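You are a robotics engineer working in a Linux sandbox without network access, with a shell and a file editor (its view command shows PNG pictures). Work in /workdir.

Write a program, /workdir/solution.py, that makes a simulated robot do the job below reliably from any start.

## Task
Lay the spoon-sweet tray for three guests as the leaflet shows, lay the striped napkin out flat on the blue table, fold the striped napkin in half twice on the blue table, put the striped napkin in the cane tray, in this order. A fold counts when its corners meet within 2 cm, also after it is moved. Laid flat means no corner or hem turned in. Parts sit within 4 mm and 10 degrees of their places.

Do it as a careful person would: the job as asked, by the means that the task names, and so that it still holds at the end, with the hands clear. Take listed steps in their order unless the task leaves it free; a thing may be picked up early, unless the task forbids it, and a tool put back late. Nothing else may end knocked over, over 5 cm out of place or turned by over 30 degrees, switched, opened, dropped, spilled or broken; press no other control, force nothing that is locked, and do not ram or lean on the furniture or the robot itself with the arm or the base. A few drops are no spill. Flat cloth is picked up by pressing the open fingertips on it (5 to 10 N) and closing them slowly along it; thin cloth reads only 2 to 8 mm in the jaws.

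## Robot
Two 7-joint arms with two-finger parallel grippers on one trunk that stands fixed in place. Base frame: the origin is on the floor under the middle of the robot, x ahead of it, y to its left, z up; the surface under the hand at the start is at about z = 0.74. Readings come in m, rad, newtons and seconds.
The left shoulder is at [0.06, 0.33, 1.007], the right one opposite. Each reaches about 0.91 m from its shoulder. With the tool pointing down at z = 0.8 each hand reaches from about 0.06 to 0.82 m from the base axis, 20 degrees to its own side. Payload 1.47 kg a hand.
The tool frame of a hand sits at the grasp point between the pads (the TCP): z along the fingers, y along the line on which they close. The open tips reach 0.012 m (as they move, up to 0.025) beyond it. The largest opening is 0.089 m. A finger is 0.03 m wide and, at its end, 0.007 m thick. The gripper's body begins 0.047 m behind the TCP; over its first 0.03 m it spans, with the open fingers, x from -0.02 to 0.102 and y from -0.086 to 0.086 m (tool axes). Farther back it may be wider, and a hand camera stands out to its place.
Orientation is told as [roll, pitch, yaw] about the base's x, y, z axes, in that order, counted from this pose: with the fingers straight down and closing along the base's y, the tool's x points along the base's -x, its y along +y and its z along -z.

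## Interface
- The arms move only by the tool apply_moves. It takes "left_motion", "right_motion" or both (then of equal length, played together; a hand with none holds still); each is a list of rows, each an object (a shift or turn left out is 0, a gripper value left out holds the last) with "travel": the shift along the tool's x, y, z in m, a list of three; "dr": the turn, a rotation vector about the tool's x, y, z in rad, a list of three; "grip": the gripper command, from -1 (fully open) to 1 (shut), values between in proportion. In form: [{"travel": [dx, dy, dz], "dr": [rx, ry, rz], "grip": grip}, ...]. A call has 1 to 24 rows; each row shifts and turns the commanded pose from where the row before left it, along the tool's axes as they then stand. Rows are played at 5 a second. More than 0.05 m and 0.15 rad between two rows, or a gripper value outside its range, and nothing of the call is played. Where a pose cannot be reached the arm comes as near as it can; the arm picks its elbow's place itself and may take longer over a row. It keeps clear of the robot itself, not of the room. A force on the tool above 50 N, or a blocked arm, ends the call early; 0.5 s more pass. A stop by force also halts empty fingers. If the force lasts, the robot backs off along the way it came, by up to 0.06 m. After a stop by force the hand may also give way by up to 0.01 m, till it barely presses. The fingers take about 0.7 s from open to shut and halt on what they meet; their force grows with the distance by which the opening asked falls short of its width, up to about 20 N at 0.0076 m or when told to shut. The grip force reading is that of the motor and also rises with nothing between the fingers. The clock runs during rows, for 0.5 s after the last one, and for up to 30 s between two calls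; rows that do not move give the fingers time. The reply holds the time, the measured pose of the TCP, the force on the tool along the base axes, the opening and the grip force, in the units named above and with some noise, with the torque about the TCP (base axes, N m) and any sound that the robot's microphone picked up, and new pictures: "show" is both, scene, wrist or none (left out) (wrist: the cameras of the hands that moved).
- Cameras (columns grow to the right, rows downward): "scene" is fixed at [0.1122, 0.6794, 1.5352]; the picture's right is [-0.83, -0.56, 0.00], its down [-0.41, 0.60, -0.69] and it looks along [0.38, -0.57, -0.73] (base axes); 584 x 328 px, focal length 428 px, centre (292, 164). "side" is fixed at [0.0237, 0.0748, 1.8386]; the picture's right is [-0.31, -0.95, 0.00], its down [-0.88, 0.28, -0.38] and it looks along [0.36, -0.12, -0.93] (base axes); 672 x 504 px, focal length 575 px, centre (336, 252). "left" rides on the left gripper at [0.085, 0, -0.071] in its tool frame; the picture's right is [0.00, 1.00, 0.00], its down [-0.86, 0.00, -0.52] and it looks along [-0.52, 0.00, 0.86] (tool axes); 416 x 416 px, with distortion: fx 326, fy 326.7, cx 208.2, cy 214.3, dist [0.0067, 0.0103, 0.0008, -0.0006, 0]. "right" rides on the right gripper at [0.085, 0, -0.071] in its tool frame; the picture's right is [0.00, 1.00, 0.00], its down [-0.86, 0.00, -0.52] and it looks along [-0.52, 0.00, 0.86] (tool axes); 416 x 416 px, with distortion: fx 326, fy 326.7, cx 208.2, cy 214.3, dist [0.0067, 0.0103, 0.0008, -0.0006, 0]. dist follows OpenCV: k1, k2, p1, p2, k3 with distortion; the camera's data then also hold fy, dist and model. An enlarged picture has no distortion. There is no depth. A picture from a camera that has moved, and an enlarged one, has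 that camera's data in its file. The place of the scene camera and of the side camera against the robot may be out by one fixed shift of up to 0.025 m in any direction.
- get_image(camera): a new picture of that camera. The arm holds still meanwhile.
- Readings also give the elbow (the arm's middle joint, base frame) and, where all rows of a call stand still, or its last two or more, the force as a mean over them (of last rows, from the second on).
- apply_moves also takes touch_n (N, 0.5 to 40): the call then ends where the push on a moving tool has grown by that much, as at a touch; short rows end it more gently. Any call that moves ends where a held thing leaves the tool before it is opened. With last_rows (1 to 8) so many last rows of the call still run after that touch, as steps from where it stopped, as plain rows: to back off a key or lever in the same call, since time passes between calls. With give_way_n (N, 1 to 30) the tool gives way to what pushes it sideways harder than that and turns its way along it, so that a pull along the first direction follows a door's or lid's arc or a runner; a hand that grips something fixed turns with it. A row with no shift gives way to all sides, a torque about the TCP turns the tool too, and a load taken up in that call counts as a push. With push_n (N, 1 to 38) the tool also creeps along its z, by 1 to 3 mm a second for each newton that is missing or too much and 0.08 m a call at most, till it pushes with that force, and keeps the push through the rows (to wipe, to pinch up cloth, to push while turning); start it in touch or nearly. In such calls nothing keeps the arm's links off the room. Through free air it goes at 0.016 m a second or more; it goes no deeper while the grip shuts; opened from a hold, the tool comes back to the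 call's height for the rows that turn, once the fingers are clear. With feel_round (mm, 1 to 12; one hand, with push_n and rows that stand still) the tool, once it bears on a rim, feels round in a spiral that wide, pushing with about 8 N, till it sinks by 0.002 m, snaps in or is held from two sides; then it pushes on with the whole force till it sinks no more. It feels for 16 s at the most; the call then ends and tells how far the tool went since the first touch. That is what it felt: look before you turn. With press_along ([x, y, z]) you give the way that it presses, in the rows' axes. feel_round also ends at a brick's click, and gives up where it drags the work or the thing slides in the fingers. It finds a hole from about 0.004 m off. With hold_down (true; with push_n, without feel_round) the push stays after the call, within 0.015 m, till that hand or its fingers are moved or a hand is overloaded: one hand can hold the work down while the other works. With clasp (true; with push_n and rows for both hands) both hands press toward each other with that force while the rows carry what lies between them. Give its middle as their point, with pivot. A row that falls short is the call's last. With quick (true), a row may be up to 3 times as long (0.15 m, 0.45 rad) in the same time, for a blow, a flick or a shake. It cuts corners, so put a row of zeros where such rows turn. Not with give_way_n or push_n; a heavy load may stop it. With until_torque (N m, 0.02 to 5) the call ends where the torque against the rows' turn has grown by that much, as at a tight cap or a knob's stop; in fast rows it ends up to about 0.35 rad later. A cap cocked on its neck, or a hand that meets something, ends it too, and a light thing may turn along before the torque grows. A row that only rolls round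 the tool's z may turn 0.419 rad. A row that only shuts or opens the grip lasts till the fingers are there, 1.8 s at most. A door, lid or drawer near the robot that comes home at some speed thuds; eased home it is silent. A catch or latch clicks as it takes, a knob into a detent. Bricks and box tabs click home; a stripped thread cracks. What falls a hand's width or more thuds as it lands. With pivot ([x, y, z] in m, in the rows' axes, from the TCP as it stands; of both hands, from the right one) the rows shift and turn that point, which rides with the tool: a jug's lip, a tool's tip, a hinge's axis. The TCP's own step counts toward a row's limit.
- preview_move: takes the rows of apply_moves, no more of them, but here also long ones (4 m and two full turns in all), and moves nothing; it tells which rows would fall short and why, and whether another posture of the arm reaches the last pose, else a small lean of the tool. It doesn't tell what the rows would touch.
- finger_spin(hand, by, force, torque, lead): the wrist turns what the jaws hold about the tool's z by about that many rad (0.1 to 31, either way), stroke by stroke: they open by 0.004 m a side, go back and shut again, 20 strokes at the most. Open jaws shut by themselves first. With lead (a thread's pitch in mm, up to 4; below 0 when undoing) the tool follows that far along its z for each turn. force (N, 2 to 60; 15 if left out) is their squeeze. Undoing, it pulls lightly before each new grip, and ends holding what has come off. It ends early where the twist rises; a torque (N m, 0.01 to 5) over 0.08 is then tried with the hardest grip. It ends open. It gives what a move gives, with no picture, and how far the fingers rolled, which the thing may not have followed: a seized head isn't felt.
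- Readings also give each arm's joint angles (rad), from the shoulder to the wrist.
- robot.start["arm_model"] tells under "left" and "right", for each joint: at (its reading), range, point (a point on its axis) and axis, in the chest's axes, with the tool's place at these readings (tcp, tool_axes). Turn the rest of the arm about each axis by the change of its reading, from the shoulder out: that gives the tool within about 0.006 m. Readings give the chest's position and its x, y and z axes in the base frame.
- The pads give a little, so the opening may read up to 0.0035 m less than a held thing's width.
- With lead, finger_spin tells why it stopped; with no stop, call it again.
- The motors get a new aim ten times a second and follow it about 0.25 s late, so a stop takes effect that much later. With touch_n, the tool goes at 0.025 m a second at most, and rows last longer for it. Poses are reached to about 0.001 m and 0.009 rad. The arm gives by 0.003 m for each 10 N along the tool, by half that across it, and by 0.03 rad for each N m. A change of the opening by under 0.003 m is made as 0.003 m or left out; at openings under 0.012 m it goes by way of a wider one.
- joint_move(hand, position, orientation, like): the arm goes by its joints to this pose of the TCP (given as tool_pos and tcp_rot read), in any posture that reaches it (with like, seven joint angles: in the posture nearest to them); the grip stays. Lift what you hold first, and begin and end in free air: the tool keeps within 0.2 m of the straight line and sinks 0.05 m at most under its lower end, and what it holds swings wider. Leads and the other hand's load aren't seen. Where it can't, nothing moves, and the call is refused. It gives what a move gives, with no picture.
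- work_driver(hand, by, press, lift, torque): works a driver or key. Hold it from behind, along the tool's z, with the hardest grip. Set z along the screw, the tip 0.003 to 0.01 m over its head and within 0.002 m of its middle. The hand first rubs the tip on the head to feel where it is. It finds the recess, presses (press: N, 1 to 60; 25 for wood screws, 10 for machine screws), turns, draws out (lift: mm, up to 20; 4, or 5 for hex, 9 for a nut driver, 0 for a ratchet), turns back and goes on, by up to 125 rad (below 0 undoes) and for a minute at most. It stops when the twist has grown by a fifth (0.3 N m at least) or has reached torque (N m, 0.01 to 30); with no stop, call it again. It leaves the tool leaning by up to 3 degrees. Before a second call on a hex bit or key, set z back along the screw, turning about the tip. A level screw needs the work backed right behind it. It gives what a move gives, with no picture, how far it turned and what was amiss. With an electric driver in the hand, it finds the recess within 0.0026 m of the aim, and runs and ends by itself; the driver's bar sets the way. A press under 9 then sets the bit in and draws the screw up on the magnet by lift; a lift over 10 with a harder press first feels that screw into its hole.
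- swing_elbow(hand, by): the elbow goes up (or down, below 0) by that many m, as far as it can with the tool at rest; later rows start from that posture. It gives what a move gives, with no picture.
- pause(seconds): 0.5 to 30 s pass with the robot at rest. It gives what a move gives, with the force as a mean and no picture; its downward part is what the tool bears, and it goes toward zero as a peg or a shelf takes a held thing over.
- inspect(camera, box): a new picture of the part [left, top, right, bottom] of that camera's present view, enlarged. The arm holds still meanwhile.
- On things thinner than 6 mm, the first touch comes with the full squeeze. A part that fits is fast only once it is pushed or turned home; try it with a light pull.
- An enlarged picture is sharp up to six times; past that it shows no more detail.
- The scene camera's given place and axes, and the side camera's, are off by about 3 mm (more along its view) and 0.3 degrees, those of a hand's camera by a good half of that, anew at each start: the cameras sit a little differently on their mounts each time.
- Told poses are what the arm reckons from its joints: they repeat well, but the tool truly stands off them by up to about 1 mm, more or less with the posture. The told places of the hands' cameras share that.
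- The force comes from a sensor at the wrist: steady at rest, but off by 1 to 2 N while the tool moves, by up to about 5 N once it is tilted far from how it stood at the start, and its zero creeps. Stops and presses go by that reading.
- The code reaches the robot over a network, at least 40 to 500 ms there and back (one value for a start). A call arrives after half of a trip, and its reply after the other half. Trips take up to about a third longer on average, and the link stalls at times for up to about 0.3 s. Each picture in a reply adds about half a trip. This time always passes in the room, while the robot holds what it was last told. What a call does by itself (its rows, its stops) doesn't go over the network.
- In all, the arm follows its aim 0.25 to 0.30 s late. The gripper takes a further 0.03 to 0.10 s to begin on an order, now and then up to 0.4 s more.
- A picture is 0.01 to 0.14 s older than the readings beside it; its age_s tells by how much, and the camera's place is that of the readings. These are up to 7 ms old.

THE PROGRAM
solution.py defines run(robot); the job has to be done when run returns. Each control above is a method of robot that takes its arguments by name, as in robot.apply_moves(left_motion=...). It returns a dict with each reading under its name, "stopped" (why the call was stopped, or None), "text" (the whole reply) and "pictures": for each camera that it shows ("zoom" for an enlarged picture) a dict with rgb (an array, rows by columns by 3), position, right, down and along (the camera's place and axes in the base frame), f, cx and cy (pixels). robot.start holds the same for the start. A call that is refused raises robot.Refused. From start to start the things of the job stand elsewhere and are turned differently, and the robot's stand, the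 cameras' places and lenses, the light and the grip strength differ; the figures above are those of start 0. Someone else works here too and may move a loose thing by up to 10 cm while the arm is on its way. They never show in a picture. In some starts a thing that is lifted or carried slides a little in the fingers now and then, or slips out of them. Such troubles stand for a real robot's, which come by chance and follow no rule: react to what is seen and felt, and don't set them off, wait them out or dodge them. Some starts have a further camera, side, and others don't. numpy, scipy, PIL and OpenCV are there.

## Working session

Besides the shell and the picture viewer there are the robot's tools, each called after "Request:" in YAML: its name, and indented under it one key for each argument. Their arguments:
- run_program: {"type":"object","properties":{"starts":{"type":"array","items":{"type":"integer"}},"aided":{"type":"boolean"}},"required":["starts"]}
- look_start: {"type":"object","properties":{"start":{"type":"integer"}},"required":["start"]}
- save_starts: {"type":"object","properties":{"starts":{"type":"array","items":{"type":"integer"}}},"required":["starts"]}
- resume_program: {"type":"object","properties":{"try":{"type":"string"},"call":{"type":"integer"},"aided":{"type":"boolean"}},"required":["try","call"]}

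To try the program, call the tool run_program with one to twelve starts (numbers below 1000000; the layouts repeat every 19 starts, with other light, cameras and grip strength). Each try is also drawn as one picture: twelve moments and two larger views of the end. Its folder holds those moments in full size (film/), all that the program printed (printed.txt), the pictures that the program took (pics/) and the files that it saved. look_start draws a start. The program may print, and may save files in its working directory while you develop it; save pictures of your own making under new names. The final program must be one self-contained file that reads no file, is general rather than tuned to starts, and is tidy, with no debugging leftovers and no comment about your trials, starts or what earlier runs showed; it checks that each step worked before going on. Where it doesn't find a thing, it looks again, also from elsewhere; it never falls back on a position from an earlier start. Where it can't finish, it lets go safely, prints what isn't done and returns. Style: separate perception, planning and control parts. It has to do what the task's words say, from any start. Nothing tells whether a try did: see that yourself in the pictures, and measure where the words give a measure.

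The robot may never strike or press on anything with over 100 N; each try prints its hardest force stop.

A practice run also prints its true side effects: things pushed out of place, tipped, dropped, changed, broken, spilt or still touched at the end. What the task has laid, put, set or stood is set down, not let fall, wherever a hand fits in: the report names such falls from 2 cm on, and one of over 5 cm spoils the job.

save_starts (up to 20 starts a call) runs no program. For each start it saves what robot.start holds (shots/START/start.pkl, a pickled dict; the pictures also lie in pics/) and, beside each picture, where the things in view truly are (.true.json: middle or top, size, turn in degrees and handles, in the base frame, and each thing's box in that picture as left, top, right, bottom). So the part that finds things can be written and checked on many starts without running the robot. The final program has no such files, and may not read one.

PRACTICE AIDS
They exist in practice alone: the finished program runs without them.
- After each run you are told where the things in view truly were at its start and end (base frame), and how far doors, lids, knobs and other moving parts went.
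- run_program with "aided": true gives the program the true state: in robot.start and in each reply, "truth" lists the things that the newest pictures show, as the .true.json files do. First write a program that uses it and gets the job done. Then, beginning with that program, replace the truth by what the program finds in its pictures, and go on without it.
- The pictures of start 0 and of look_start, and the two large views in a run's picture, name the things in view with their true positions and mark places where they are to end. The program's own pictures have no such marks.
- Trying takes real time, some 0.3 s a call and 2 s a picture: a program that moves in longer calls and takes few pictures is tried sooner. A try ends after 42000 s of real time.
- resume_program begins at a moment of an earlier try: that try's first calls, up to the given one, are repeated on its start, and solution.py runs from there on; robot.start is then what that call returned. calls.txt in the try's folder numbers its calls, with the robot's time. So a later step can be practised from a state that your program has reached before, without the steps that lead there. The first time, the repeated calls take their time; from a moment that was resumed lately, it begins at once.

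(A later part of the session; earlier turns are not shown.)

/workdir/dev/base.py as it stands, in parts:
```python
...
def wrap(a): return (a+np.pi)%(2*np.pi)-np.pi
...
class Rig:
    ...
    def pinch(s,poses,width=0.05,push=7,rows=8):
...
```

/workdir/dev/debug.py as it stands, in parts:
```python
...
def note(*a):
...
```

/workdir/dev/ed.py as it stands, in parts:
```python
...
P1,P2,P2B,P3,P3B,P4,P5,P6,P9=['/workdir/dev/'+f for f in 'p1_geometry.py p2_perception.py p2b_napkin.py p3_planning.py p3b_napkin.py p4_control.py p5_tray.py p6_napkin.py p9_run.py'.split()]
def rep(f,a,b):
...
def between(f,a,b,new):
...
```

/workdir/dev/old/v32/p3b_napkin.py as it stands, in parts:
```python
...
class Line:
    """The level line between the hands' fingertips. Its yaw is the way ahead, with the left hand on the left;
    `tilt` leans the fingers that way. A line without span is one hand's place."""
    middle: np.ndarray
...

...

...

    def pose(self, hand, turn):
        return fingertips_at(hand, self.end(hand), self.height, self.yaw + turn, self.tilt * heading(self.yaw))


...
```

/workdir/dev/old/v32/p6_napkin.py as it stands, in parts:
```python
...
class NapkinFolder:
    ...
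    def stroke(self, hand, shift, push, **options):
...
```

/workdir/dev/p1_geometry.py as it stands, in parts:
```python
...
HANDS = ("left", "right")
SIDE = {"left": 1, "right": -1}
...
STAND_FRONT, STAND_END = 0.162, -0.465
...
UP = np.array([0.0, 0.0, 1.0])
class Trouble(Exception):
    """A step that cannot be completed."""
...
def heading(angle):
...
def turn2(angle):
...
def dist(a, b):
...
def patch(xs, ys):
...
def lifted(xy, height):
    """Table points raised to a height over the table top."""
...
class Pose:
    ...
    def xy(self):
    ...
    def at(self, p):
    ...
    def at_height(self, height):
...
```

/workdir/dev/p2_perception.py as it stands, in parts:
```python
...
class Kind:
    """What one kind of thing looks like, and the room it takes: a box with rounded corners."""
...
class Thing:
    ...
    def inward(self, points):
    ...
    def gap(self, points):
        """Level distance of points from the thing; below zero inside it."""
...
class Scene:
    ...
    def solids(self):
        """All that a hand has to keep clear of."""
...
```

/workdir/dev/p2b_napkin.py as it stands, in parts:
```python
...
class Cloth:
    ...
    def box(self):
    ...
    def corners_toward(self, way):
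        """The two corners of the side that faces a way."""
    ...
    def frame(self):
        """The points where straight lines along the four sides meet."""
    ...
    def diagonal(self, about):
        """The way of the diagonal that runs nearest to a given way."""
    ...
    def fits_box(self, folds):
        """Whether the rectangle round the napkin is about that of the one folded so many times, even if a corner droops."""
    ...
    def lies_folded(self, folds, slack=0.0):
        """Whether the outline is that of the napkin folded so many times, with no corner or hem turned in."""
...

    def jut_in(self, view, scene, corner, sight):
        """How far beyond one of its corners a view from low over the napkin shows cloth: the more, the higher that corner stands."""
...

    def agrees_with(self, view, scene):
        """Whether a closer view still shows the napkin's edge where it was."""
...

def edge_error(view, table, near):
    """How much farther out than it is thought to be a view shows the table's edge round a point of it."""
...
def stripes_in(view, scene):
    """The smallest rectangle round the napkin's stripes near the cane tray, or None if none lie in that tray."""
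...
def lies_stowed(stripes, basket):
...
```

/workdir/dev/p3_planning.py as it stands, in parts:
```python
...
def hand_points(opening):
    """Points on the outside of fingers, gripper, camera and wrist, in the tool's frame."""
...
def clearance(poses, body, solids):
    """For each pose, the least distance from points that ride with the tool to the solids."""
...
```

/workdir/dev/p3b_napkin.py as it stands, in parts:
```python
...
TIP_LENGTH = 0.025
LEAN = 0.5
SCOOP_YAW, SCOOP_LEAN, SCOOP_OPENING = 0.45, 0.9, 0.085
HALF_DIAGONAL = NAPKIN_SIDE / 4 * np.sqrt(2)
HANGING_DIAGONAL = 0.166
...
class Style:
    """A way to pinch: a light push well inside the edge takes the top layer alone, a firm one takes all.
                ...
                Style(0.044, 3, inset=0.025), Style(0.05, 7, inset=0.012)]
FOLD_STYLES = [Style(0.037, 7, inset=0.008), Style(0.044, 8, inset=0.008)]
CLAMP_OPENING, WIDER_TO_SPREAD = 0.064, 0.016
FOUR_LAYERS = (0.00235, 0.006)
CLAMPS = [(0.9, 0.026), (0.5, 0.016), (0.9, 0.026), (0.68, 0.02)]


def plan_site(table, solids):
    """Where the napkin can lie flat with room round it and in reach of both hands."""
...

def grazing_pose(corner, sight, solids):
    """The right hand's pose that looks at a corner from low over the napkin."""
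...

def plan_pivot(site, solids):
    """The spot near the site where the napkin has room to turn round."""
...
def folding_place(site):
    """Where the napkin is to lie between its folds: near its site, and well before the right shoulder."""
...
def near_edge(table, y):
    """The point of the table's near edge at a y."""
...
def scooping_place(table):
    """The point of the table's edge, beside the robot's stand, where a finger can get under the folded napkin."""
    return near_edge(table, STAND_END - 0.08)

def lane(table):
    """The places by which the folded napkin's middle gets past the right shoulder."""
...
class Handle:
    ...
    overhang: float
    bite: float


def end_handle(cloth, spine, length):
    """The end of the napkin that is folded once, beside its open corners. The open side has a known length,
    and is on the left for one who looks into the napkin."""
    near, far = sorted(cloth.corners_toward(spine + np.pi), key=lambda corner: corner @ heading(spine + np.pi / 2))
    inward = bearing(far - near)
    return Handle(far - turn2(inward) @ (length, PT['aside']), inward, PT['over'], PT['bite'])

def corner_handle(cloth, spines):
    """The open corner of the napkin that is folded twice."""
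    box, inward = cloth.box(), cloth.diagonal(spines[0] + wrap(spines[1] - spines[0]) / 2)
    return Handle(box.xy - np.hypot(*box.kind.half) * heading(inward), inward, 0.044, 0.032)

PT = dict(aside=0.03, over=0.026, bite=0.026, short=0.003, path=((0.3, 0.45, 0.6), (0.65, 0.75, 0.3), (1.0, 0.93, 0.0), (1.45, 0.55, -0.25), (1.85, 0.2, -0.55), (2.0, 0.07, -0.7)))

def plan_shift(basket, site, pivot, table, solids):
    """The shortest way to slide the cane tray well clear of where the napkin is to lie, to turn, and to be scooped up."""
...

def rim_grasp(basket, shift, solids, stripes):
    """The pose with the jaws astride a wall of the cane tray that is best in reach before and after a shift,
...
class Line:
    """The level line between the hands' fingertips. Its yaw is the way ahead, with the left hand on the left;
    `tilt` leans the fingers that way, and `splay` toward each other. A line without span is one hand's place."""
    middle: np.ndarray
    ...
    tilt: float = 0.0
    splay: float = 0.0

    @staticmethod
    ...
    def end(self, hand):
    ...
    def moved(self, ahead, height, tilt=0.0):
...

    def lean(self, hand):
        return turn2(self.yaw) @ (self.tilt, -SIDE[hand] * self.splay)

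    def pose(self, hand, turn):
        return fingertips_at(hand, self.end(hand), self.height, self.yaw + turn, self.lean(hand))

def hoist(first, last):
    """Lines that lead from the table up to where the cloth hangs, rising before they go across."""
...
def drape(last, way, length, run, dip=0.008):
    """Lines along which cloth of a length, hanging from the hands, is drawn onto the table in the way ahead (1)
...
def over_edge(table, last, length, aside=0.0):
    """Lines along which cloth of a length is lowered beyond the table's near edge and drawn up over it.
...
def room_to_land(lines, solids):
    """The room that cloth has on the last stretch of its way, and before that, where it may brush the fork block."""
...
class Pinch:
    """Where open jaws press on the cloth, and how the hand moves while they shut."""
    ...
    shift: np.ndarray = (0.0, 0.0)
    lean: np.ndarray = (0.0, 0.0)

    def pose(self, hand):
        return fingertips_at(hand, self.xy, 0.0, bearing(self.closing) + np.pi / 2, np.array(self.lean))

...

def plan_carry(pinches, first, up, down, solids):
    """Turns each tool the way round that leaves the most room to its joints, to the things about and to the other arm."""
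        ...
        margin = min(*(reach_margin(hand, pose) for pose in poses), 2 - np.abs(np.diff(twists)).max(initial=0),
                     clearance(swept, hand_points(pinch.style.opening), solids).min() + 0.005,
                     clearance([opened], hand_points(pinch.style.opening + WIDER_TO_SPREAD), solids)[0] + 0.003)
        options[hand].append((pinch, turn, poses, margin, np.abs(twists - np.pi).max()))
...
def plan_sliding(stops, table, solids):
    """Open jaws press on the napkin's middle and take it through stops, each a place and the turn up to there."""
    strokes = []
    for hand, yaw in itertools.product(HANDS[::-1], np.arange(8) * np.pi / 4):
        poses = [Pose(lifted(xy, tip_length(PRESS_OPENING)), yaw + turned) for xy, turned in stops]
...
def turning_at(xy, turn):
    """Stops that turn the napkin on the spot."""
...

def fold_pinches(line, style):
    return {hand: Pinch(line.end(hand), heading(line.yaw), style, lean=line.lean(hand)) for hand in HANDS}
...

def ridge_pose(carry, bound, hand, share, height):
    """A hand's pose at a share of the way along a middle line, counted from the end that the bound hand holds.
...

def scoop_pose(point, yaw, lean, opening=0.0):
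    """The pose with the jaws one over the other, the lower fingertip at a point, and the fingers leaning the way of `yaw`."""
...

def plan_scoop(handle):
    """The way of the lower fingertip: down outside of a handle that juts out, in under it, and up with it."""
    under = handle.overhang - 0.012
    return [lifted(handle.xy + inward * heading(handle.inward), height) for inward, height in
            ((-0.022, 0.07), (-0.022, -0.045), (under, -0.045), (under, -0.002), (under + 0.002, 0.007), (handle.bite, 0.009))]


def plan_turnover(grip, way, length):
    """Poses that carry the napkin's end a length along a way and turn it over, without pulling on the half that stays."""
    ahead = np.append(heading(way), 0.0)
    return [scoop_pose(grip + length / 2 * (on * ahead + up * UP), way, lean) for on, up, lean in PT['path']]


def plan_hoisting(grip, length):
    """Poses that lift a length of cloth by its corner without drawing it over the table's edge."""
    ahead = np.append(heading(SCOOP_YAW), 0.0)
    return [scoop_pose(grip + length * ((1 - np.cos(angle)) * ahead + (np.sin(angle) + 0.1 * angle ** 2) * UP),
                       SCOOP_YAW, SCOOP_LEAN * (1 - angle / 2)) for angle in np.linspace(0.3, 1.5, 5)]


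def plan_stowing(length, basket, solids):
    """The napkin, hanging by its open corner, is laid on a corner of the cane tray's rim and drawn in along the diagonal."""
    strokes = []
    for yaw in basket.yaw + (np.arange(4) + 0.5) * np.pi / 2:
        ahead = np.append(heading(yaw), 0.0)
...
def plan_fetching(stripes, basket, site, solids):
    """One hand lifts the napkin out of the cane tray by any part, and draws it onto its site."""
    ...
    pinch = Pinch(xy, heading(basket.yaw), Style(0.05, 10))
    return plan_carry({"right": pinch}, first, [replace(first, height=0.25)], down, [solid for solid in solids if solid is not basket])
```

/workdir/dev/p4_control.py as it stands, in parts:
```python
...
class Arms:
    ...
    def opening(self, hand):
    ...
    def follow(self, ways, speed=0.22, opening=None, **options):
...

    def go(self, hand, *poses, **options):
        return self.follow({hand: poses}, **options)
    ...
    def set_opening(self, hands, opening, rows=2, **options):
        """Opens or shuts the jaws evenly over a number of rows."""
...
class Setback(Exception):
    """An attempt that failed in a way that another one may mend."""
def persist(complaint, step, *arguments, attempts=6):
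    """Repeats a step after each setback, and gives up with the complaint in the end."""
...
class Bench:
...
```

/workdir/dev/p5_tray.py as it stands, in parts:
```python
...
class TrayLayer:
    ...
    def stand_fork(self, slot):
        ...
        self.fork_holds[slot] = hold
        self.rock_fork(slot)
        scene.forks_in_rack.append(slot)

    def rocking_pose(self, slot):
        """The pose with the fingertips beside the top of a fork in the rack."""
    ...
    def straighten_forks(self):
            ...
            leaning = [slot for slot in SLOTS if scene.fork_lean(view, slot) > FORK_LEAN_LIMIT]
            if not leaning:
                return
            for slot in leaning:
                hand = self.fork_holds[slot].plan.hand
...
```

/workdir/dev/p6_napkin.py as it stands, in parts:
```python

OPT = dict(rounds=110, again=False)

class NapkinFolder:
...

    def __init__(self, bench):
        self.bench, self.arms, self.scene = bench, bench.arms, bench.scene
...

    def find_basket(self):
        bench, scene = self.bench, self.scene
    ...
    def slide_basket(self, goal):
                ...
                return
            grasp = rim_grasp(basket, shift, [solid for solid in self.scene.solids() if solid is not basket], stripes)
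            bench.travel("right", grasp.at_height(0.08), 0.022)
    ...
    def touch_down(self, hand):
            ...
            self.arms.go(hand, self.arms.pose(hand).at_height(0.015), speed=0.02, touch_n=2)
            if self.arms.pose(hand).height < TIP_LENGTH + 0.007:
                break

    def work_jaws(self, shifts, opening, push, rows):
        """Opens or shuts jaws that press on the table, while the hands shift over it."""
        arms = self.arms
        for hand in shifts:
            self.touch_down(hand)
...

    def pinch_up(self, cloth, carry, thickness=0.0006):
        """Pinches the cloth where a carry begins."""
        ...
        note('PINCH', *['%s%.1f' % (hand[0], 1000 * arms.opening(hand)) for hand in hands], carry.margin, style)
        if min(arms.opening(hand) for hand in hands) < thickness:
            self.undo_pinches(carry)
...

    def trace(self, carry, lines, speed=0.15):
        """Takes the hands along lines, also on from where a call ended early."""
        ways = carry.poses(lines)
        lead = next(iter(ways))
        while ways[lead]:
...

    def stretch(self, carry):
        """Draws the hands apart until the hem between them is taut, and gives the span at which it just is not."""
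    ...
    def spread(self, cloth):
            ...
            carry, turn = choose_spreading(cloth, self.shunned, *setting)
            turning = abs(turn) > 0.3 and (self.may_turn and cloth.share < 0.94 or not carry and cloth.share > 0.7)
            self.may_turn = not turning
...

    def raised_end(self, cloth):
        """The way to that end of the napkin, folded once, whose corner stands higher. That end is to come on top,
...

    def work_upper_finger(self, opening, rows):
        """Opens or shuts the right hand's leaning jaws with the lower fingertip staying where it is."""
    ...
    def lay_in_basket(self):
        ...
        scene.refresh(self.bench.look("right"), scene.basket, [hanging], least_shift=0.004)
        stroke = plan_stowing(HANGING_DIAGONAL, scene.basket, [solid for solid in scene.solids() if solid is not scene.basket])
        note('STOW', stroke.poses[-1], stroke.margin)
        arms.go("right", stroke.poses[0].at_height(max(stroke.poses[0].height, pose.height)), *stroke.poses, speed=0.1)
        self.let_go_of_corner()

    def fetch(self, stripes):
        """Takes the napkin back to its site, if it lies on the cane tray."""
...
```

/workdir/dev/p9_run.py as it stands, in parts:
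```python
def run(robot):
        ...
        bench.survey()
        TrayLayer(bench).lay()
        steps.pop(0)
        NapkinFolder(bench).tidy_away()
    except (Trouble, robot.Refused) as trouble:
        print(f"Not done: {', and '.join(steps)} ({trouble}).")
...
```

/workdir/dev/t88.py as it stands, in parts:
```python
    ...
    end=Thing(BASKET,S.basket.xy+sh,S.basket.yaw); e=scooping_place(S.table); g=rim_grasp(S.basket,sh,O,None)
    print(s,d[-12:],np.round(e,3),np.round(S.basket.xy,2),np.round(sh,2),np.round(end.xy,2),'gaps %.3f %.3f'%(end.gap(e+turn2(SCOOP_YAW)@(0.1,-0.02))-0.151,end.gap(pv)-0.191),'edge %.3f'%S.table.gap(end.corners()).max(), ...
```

```bash
cd /workdir/dev; cat > e2.py <<'E'
from ed import *
# planning
rep(P3B,'''FOLD_STYLES = [Style(0.037, 7, inset=0.008), Style(0.044, 8, inset=0.008)]
CLAMP_OPENING, WIDER_TO_SPREAD = 0.064, 0.016
FOUR_LAYERS = (0.00235, 0.006)
CLAMPS = [(0.9, 0.026), (0.5, 0.016), (0.9, 0.026), (0.68, 0.02)]
''','''FOLD_STYLE = Style(0.037, 7, inset=0.008)
WIDER_TO_SPREAD = 0.016
''')
between(P3B,'def grazing_pose','def plan_pivot','')
between(P3B,'def ridge_pose','def scoop_pose','')
between(P2B,'    def jut_in','    def agrees_with','')
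rep(P3B,'''`tilt` leans the fingers that way, and `splay` toward each other. A line without span is one hand's place."""''','''`tilt` leans the fingers that way. A line without span is one hand's place."""''')
rep(P3B,'    splay: float = 0.0\n','')
rep(P3B,'''    def lean(self, hand):
        return turn2(self.yaw) @ (self.tilt, -SIDE[hand] * self.splay)

''','')
rep(P3B,'self.yaw + turn, self.lean(hand))','self.yaw + turn, self.tilt * heading(self.yaw))')
rep(P3B,'    lean: np.ndarray = (0.0, 0.0)\n','')
rep(P3B,'np.pi / 2, np.array(self.lean))','np.pi / 2, np.zeros(2))')
between(P3B,'def fold_pinches','def scoop_pose','''def middle_line(cloth):
    """The line to fold the napkin along that faces the robot best, and the length of the halves."""
    corners = cloth.frame()
    middles = (corners + np.roll(corners, -1, 0)) / 2
    lines = [(Line.between(middles[k], middles[k - 2]), dist(middles[k - 1], middles[k - 3]) / 2) for k in range(4)]
    return min(lines, key=lambda option: abs(wrap(option[0].yaw - 0.2)))


def plan_fold(cloth, site, table, solids):
    """Both hands pinch up the ends of a middle line, let the halves hang together,
    and draw them onto the table: over its edge where there is room for that."""
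    (line, length), best = middle_line(cloth), None
    first, hanging = replace(line, span=line.span - 2 * FOLD_STYLE.inset), length - FOLD_STYLE.opening / 2
    pinches = {hand: Pinch(first.end(hand), heading(first.yaw), FOLD_STYLE) for hand in HANDS}
    options = itertools.product((True, False), (0.0, 0.25, 0.5), patch(np.arange(-0.09, 0.07, 0.03), np.arange(-0.06, 0.1, 0.03)))
    for by_edge, yaw, shift in sorted(options, key=lambda option: (not option[0], 2 * option[1] + 10 * np.linalg.norm(option[2]))):
        middle = Line(folding_place(site) + shift, first.yaw + wrap(yaw - first.yaw), first.span - 0.003)
        half = Thing(Kind("napkin", (length / 2, line.span / 2), 0.0, 0.0), middle.middle, middle.yaw)
        last = middle.moved(hanging - length / 2, 0.008, -LEAN)
        down = over_edge(table, last, hanging) if by_edge else drape(last, 1, hanging, 0.02)
        raised = replace(first, height=hanging + 0.055)
        up = [raised, *hoist(raised, replace(down[0], height=raised.height))[1::2]]
        margin = min(-table.gap(half.corners()).max() - 0.01, room_to_land(up[1:] + down, solids) - 0.015,
                     *(solid.gap(half.corners()).min() - 0.01 for solid in solids))
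        if best and margin <= best.margin:
            continue
        carry = plan_carry(pinches, first, up, down, solids)
        carry.margin = min(carry.margin, margin)
        if best is None or carry.margin > best.margin:
            best = carry
        if best.margin > 0.003:
            break
    return best


''')
rep(P3B,"clearance(swept, hand_points(pinch.style.opening), solids).min() + 0.005,","clearance(swept, hand_points(pinch.style.opening), solids).min() - 0.002,")
rep(P3B,"hand_points(pinch.style.opening + WIDER_TO_SPREAD), solids)[0] + 0.003)","hand_points(pinch.style.opening + WIDER_TO_SPREAD), solids)[0])")
rep(P3B,"return near_edge(table, STAND_END - 0.08)","return near_edge(table, np.clip(table.corners()[:, 1].min() + 0.085, STAND_END - 0.08, STAND_END - 0.053))")
rep(P3B,"inward, 0.044, 0.032)","inward, 0.041, 0.033)")
rep(P3B,'def rim_grasp','''def toward_home(basket, home, napkin):
    """The place on the cane tray's way home before it comes too near to the middle of the napkin, folded twice."""
    way = np.linspace(basket.xy, home, 30)
    return [basket.xy, *itertools.takewhile(lambda xy: replace(basket, xy=xy).gap(napkin) > HALF_DIAGONAL + 0.015, way)][-1]


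def rim_grasp''')
# control
rep(P4,'''    def go(self, hand''','''    def follow_through(self, ways, speed):
        """Follows ways also on from where a call ended early, since the jaws' hold on thin cloth is not always felt."""
        lead = next(iter(ways))
        while ways[lead] and self.follow(ways, speed) not in ("done", "blocked"):
            note('TRACE', self.readings['stopped'])
            nearest = np.argmin([dist(pose.p, self.pose(lead).p) for pose in ways[lead]])
            ways = {hand: way[max(nearest, 1):] for hand, way in ways.items()}

    def go(self, hand''')
between(P6,'    def trace(self','    def stretch','''    def trace(self, carry, lines, speed=0.15):
        self.arms.follow_through(carry.poses(lines), speed)

''')
between(P6,'    def __init__','    def find_basket','''    def __init__(self, bench, check_tray):
        self.bench, self.arms, self.scene, self.check_tray = bench, bench.arms, bench.scene, check_tray
        self.site = self.pivot = self.basket_home = self.basket_aside = self.doubted = None
        self.shunned, self.wiped, self.spines = [], [], []
        self.last_share, self.may_turn, self.flipped = None, True, False
        self.stalls = self.nearly_flat = self.vain_wipes = self.refolds = 0

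    def tidy_away(self):
        self.plan_room()
        try:
            self.fold_and_stow()
        finally:
            persist("the cane tray is not back in its place", self.slide_basket, self.basket_home)

    def fold_and_stow(self):
        """Goes on from each shape that looks right, and back to spreading from any other."""
        for _ in range(OPT['rounds']):
            self.make_room()
            cloth, folds = self.view(), len(self.spines)
            try:
                if not cloth.lies_folded(folds, 0.002 * (folds == 0 and self.nearly_flat > 12)):
                    (self.give_up_folds if folds else self.flatten)(cloth)
                elif folds < 2:
                    (self.fold_across if folds else self.fold)(cloth)
                elif OPT['again']:
                    self.nearly_flat = 0
                    self.stow(cloth)
                    note('ALL DONE')
                    self.fetch()
                else:
                    return self.stow(cloth)
            except Setback as setback:
                note('SETBACK', setback)
                continue
        raise Trouble("the napkin is not " + ("laid flat and folded", "folded twice", "in the cane tray")[len(self.spines)])

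    def give_up_folds(self, cloth):
        """Slides a napkin that is folded amiss back from the table's edge, to be spread again by its open corners."""
        self.shunned = [corner for spine in self.spines for corner in cloth.corners_toward(spine)]
        self.spines, self.stalls, self.may_turn = [], 0, True
        stops = [xy for xy in lane(self.scene.table)[::-1] if xy[1] > cloth.centre[1] + 0.03]
        if stops:
            self.slide(cloth, [(xy, 0.0) for xy in (*stops, folding_place(self.site))])

    def others(self):
        return [solid for solid in self.scene.solids() if solid is not self.scene.basket]

    def plan_room(self):
        """Chooses where the napkin is to lie, and where the cane tray is to stand for the time being."""
        bench, scene = self.bench, self.scene
        bench.take_turn("right")
        bench.calibrate("right", scene.basket)
        self.site, self.basket_home = plan_site(scene.table, self.others()), scene.basket.xy.copy()
        note('SITE', self.site.xy, self.site.yaw)
        self.pivot = plan_pivot(self.site, self.others())
        self.basket_aside = scene.basket.xy + plan_shift(scene.basket, self.site, self.pivot, scene.table, self.others())

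    def make_room(self):
        if dist(self.scene.basket.xy, self.basket_aside) > 0.016:
            persist("the cane tray is in the napkin's way", self.slide_basket, self.basket_aside)

''')
rep(P6,"[solid for solid in self.scene.solids() if solid is not basket], stripes)","self.others(), stripes)")
rep(P6,"[solid for solid in scene.solids() if solid is not scene.basket])\n        note('STOW'","self.others())\n        note('STOW'")
rep(P6,'''        arms.go("right", stroke.poses[0].at_height(max(stroke.poses[0].height, pose.height)), *stroke.poses, speed=0.1)''','''        arms.follow_through({"right": [stroke.poses[0].at_height(max(stroke.poses[0].height, pose.height)), *stroke.poses]}, 0.1)''')
rep(P6,'''            if self.arms.pose(hand).height < TIP_LENGTH + 0.007:
                break
''','''            if self.arms.pose(hand).height < TIP_LENGTH + 0.007:
                return
        if self.arms.pose(hand).height > TIP_LENGTH + 0.013 and self.arms.opening(hand) > 0.03:
            self.rise([hand for hand in HANDS if self.arms.pose(hand).height < 0.1])
            self.bench.survey()
            raise Setback("the fingers met something")
''')
rep(P6,"def pinch_up(self, cloth, carry, thickness=0.0006):","def pinch_up(self, cloth, carry):")
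rep(P6,"for hand in hands) < thickness:","for hand in hands) < 0.0006:")
rep(P6,"turning = abs(turn) > 0.3 and (self.may_turn and cloth.share < 0.94 or not carry and cloth.share > 0.7)","""askew, off_site = abs(turn) > 0.3, dist(cloth.centre, self.site.xy) > 0.012
            turning = askew and self.may_turn and cloth.share < 0.94 or (askew or off_site) and not carry and cloth.share > 0.7""")
between(P6,'    def raised_end','    def work_upper_finger','''    def fold(self, cloth):
        carry = plan_fold(cloth, self.site, self.scene.table, self.scene.solids())
        if carry.margin < -0.008:
            return self.turn(cloth, wrap(self.site.yaw - cloth.box().yaw, np.pi / 2), self.site.xy)
        self.check_tray()
        note('FOLD', carry.up[0], carry.down[-1], carry.margin)
        self.pinch_up(cloth, carry)
        self.trace(carry, carry.up + carry.down, 0.12)
        self.let_go_of_spine()
        self.spines, self.scene.napkin = [carry.down[-1].yaw], carry.down[-1].moved(-0.05, 0).middle
        self.shunned, self.wiped, self.last_share, self.vain_wipes = [], [], 1.0, 0

    def let_go_of_spine(self):
        arms = self.arms
        arms.set_opening(HANDS, 0.012 + max(map(arms.opening, HANDS)), rows=3)
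        arms.follow({hand: [pose.at(pose.p - 0.035 * pose.R[:, 2]), pose.at(pose.p - 0.05 * pose.R[:, 2] + 0.06 * UP)]
                     for hand, pose in zip(HANDS, map(arms.pose, HANDS))}, speed=0.1)
        arms.set_opening(HANDS, 0.04)

    def fold_across(self, cloth):
        """A pinch on the table is not sure of both layers. So the jaws take one end by its faces, and lay it on the other."""
        length = dist(*cloth.corners_toward(self.spines[0] + np.pi))
        handle = self.take(cloth, lambda cloth: end_handle(cloth, self.spines[0], length))
        self.arms.follow_through({"right": plan_turnover(handle, length)}, 0.08)
        self.let_go_of_corner()
        self.spines = [handle.inward - np.pi / 2, handle.inward + np.pi]
        self.scene.napkin = handle.xy + turn2(handle.inward) @ (0.75 * length, -0.04)

    def stow(self, cloth):
        def handle_of(cloth):
            return corner_handle(cloth, self.spines)

        scene = self.scene
        if plan_stowing(scene.basket, self.others()).margin < 0.02:
            self.push_out(cloth, handle_of)
            persist("the cane tray is out of reach", self.slide_basket, toward_home(scene.basket, self.basket_home, scene.napkin))
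            cloth = self.view()
        self.arms.follow_through({"right": plan_hoisting(self.take(cloth, handle_of))}, 0.1)
        self.lay_in_basket()
        stripes = stripes_in(self.find_basket(), scene)
        note('SNAP stowed', self.arms.robot.n, stripes and (stripes.kind.half, self.scene.basket.inward(stripes.xy)))
        if not lies_stowed(stripes, scene.basket):
            self.fetch()
            raise Setback("it does not lie folded in the cane tray")

    def push_out(self, cloth, handle_of):
        """Slides the folded napkin until a handle of it juts out over the table's edge, and gives that as it then lies."""
        table, ahead, edge = self.scene.table, heading(SCOOP_YAW), scooping_place(self.scene.table)
        for _ in range(5):
            if not cloth.fits_box(len(self.spines)):
                break
            handle = handle_of(cloth)
            turn, seen = wrap(SCOOP_YAW - handle.inward), edge - (edge_error(cloth.view, table, edge), 0.0)
            overhang = (seen[0] - handle.xy[0]) / ahead[0]
            note('OVERHANG', overhang, seen, handle.xy, turn)
            if abs(overhang - handle.overhang) < 0.0045 and abs(turn) < 0.1 and dist(handle.xy + overhang * ahead, seen) < 0.012:
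                return replace(handle, overhang=overhang)
            stops = [(xy, 0.0) for xy in lane(table) if xy[1] < cloth.centre[1]] or turning_at(cloth.centre, turn * (abs(turn) > 0.5))
            self.slide(cloth, [*stops, (seen - handle.overhang * ahead + turn2(turn) @ (cloth.centre - handle.xy), turn)])
            cloth = self.view()
        raise Setback("it does not lie ready at the table's edge")

    def take(self, cloth, handle_of):
        """Takes all layers of a handle by their faces, and gives the handle as it lay."""
        arms = self.arms
        for _ in range(3):
            handle = self.push_out(cloth, handle_of)
            poses = plan_scoop(handle)
            self.bench.travel("right", poses[0], SCOOP_OPENING)
            if arms.go("right", *poses[1:3], speed=0.08) == "done" and arms.go("right", *poses[3:], speed=0.03) == "done":
                self.work_upper_finger(0.0, 9)
                note('SCOOP %.1f' % (1000 * arms.opening("right")))
                if arms.opening("right") > 0.0015:
                    return handle
                self.let_go_of_corner()
            else:
                arms.go("right", poses[1].at_height(arms.pose("right").height), poses[0], speed=0.08)
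            cloth = self.view()
        self.give_up_folds(cloth)
        raise Setback("the jaws missed it")

''')
between(P6,'    def fetch',None,'''    def fetch(self):
        """Takes the napkin back to its site, if it lies on the cane tray."""
        self.spines = []
        self.make_room()
        stripes = stripes_in(self.find_basket(), self.scene)
        if stripes:
            carry = plan_fetching(stripes, self.scene.basket, self.site, self.others())
            persist("the napkin is not folded", self.pinch_up, None, carry)
            self.trace(carry, carry.up + carry.down)
            self.undo_pinches(carry)
            self.scene.napkin = self.site.xy
''')
rep(P3B,"down, [solid for solid in solids if solid is not basket])","down, solids)")
between(P3B,'def plan_scoop','    strokes = []\n    for yaw in basket.yaw','''def plan_scoop(handle):
    """Poses that take the lower fingertip down outside of a handle that juts out, in under it, and up with it."""
    under = handle.overhang - 0.012
    return [scoop_pose(handle.point(inward, height), handle.inward, SCOOP_LEAN, SCOOP_OPENING) for inward, height in
            ((-0.022, 0.07), (-0.022, -0.045), (under, -0.045), (under, -0.002), (under + 0.002, 0.007), (handle.bite, SCOOP_HEIGHT))]


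def plan_turnover(handle, length):
    """Poses that turn one end of a length of cloth over onto the other, without pulling on the half that stays."""
    free = length / 2 - handle.bite - 0.0015
    return [scoop_pose(handle.point(handle.bite + on * free, SCOOP_HEIGHT + up * free), handle.inward, lean) for on, up, lean in
            ((0.3, 0.45, 0.6), (0.65, 0.75, 0.3), (1.0, 0.93, 0.0), (1.45, 0.55, -0.25), (1.85, 0.2, -0.55), (2.0, 0.07, -0.7))]


def plan_hoisting(handle):
    """Poses that lift the napkin by its corner without drawing it over the table's edge."""
    return [scoop_pose(handle.point(handle.bite + HANGING_DIAGONAL * (1 - np.cos(angle)),
                                    SCOOP_HEIGHT + HANGING_DIAGONAL * (np.sin(angle) + 0.1 * angle ** 2)),
                       handle.inward, SCOOP_LEAN * (1 - angle / 2)) for angle in np.linspace(0.3, 1.5, 5)]


def plan_stowing(basket, solids, length=HANGING_DIAGONAL):
    """The napkin, hanging by its open corner, is laid on a corner of the cane tray's rim and drawn in along the diagonal."""
''')
rep(P3B,'''    bite: float

''','''    bite: float

    def point(self, inward, height):
        return lifted(self.xy + inward * heading(self.inward), height)

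''')
rep(P3B,"(length, PT['aside']), inward, PT['over'], PT['bite'])","(length, 0.028), inward, 0.026, 0.026)")
between(P3B,'PT = dict','def plan_shift','')
rep(P3B,"SCOOP_YAW, SCOOP_LEAN, SCOOP_OPENING = 0.45, 0.9, 0.085","SCOOP_YAW, SCOOP_LEAN, SCOOP_OPENING, SCOOP_HEIGHT = 0.45, 0.9, 0.085, 0.009")
rep(P5,'''            if not leaning:
                return
''','''            if not leaning:
                break
''')
rep(P5,'''                self.rock_fork(slot)

    def stand_up''','''                self.rock_fork(slot)
        bench.park(hand)

    def stand_up''')
rep(P9,'''        TrayLayer(bench).lay()
        steps.pop(0)
        NapkinFolder(bench).tidy_away()
''','''        tray = TrayLayer(bench)
        tray.lay()
        steps.pop(0)
        NapkinFolder(bench, tray.straighten_forks).tidy_away()
        tray.straighten_forks()
''')
E
python3 e2.py; tail -5 old/v46/p6_napkin.py; sed -i "s/'stow %.3f'%plan_stowing(HANGING_DIAGONAL,end,O).margin/'stow %.3f %.3f'%(plan_stowing(end,O).margin,plan_stowing(replace(end,xy=toward_home(end,S.basket.xy,e+0.062*heading(0.45))),O).margin), 'fetch %.3f'%plan_fetching(end,end,site,O).margin/" t88.py; OMP_NUM_THREADS=1 python3 t88.py | cut -c1-170
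```

```text
        if stripes:
            carry = plan_fetching(stripes, self.scene.basket, self.site, self.scene.solids())
            self.pinch_up(None, carry)
            self.trace(carry, carry.up + carry.down)
            self.undo_pinches(carry)
6 067_start310 [ 0.324 -0.545] [ 0.61 -0.47] [0.09 0.01] [ 0.7  -0.46] gaps 0.035 0.022 edge -0.120 reach 0.042 0.056 stow 0.002 0.084 fetch 0.031 view 0.054
5 066_start309 [ 0.175 -0.545] [ 0.36 -0.38] [ 0.21 -0.15] [ 0.58 -0.52] gaps 0.038 0.027 edge -0.002 reach 0.026 0.065 stow 0.087 0.071 fetch 0.026 view 0.045
17 066_start302 [ 0.181 -0.545] [ 0.4  -0.45] [ 0.14 -0.14] [ 0.54 -0.59] gaps 0.023 0.038 edge 0.003 reach 0.035 0.069 stow 0.058 0.048 fetch 0.027 view 0.045
16 066_start301 [ 0.277 -0.545] [ 0.51 -0.39] [ 0.15 -0.06] [ 0.66 -0.45] gaps 0.033 0.039 edge -0.072 reach 0.044 0.042 stow 0.055 0.075 fetch 0.033 view 0.049
15 066_start300 [ 0.332 -0.545] [ 0.56 -0.46] [ 0.15 -0.13] [ 0.72 -0.59] gaps 0.034 0.034 edge -0.048 reach 0.042 0.042 stow -0.056 0.065 fetch 0.008 view 0.063
13 066_start298 [ 0.183 -0.545] [ 0.41 -0.49] [ 0.13 -0.14] [ 0.54 -0.63] gaps 0.028 0.027 edge 0.020 reach 0.038 0.057 stow 0.035 0.029 fetch 0.021 view 0.046
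12 066_start297 [ 0.281 -0.518] [ 0.42 -0.31] [ 0.24 -0.13] [ 0.65 -0.44] gaps 0.031 0.025 edge -0.042 reach 0.035 0.023 stow 0.035 0.055 fetch 0.033 view 0.049
11 066_start296 [ 0.177 -0.545] [ 0.34 -0.55] [ 0.21 -0.09] [ 0.55 -0.64] gaps 0.022 0.082 edge 0.010 reach 0.032 0.060 stow 0.076 0.080 fetch 0.022 view 0.047
9 066_start294 [ 0.176 -0.545] [ 0.45 -0.47] [ 0.13 -0.07] [ 0.58 -0.55] gaps 0.025 0.027 edge -0.021 reach 0.042 0.068 stow 0.034 0.080 fetch 0.023 view 0.046
8 066_start293 [ 0.332 -0.518] [ 0.46 -0.33] [ 0.25 -0.11] [ 0.71 -0.44] gaps 0.020 0.070 edge -0.053 reach 0.023 0.054 stow -0.039 0.033 fetch 0.029 view 0.055
7 066_start292 [ 0.335 -0.545] [ 0.52 -0.44] [ 0.21 -0.07] [ 0.73 -0.5 ] gaps 0.022 0.072 edge -0.077 reach 0.027 0.060 stow -0.072 0.026 fetch 0.026 view 0.059
0 045_start247 [ 0.229 -0.545] [ 0.47 -0.45] [ 0.17 -0.05] [ 0.64 -0.51] gaps 0.029 0.036 edge -0.102 reach 0.040 0.052 stow 0.012 0.082 fetch 0.024 view 0.049
10 034_start200 [ 0.176 -0.545] [ 0.31 -0.42] [ 0.23 -0.16] [ 0.55 -0.58] gaps 0.029 0.045 edge -0.013 reach 0.025 0.069 stow 0.066 0.059 fetch 0.027 view 0.045
4 032_start175 [ 0.328 -0.545] [ 0.58 -0.45] [0.11 0.05] [ 0.69 -0.41] gaps 0.034 0.033 edge -0.130 reach 0.039 0.055 stow 0.033 0.087 fetch 0.025 view 0.052
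3 032_start174 [ 0.281 -0.545] [ 0.52 -0.4 ] [0.16 0.  ] [ 0.68 -0.4 ] gaps 0.040 0.064 edge -0.113 reach 0.043 0.046 stow -0.040 0.081 fetch 0.034 view 0.051
2 032_start173 [ 0.281 -0.545] [ 0.5  -0.42] [ 0.15 -0.05] [ 0.66 -0.47] gaps 0.032 0.024 edge -0.058 reach 0.043 0.050 stow 0.038 0.071 fetch 0.029 view 0.049
1 032_start172 [ 0.332 -0.545] [ 0.61 -0.38] [ 0.1  -0.08] [ 0.71 -0.47] gaps 0.025 0.052 edge -0.079 reach 0.036 0.055 stow -0.035 0.038 fetch 0.027 view 0.055
18 031_start170 [ 0.285 -0.545] [ 0.58 -0.52] [ 0.11 -0.03] [ 0.69 -0.55] gaps 0.024 0.020 edge -0.061 reach 0.041 0.053 stow -0.012 0.081 fetch 0.024 view 0.056
14 031_start166 [ 0.176 -0.518] [ 0.32 -0.27] [ 0.34 -0.23] [ 0.66 -0.51] gaps 0.134 0.025 edge 0.014 reach 0.022 0.064 stow 0.007 0.034 fetch 0.027 view 0.050
```

```bash
cd /workdir/dev; mkdir -p old/v47; cp *.py old/v47/; wc -l p*.py x*.py mock.py build.py debug.py; cat build.py
```

```text
   168 p1_geometry.py
   525 p2_perception.py
   172 p2b_napkin.py
   182 p3_planning.py
   541 p3b_napkin.py
   237 p4_control.py
   356 p5_tray.py
   391 p6_napkin.py
    15 p9_run.py
     7 pk.py
    29 x_measure.py
    38 x_survey.py
    52 xa.py
    37 xb.py
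    73 xc.py
    22 xd.py
     9 xe.py
    44 xf.py
    18 xg.py
    62 xh.py
    40 xj.py
    23 xk.py
    40 xl.py
    65 xlib.py
    43 xlib2.py
     1 xn.py
    32 xp.py
     8 xr.py
     7 xr2.py
    23 xs.py
    58 xs2.py
    42 xt.py
    64 xw.py
    61 mock.py
    10 build.py
    73 debug.py
  3568 total
import sys,glob,re
args=sys.argv[1:]
src=''.join(open(f).read() for f in sorted(glob.glob('/workdir/dev/p[0-9]*.py'),key=lambda f:f.replace('_','0')))
if 'final' in args:
    src=re.sub(r'(?m)^\s*note\(.*\)\n','',src)
else:
    for a in args: src+='\n'+open(a).read()
    src+=open('/workdir/dev/debug.py').read()
open('/workdir/solution.py','w').write(src)
compile(src,'solution.py','exec')
```

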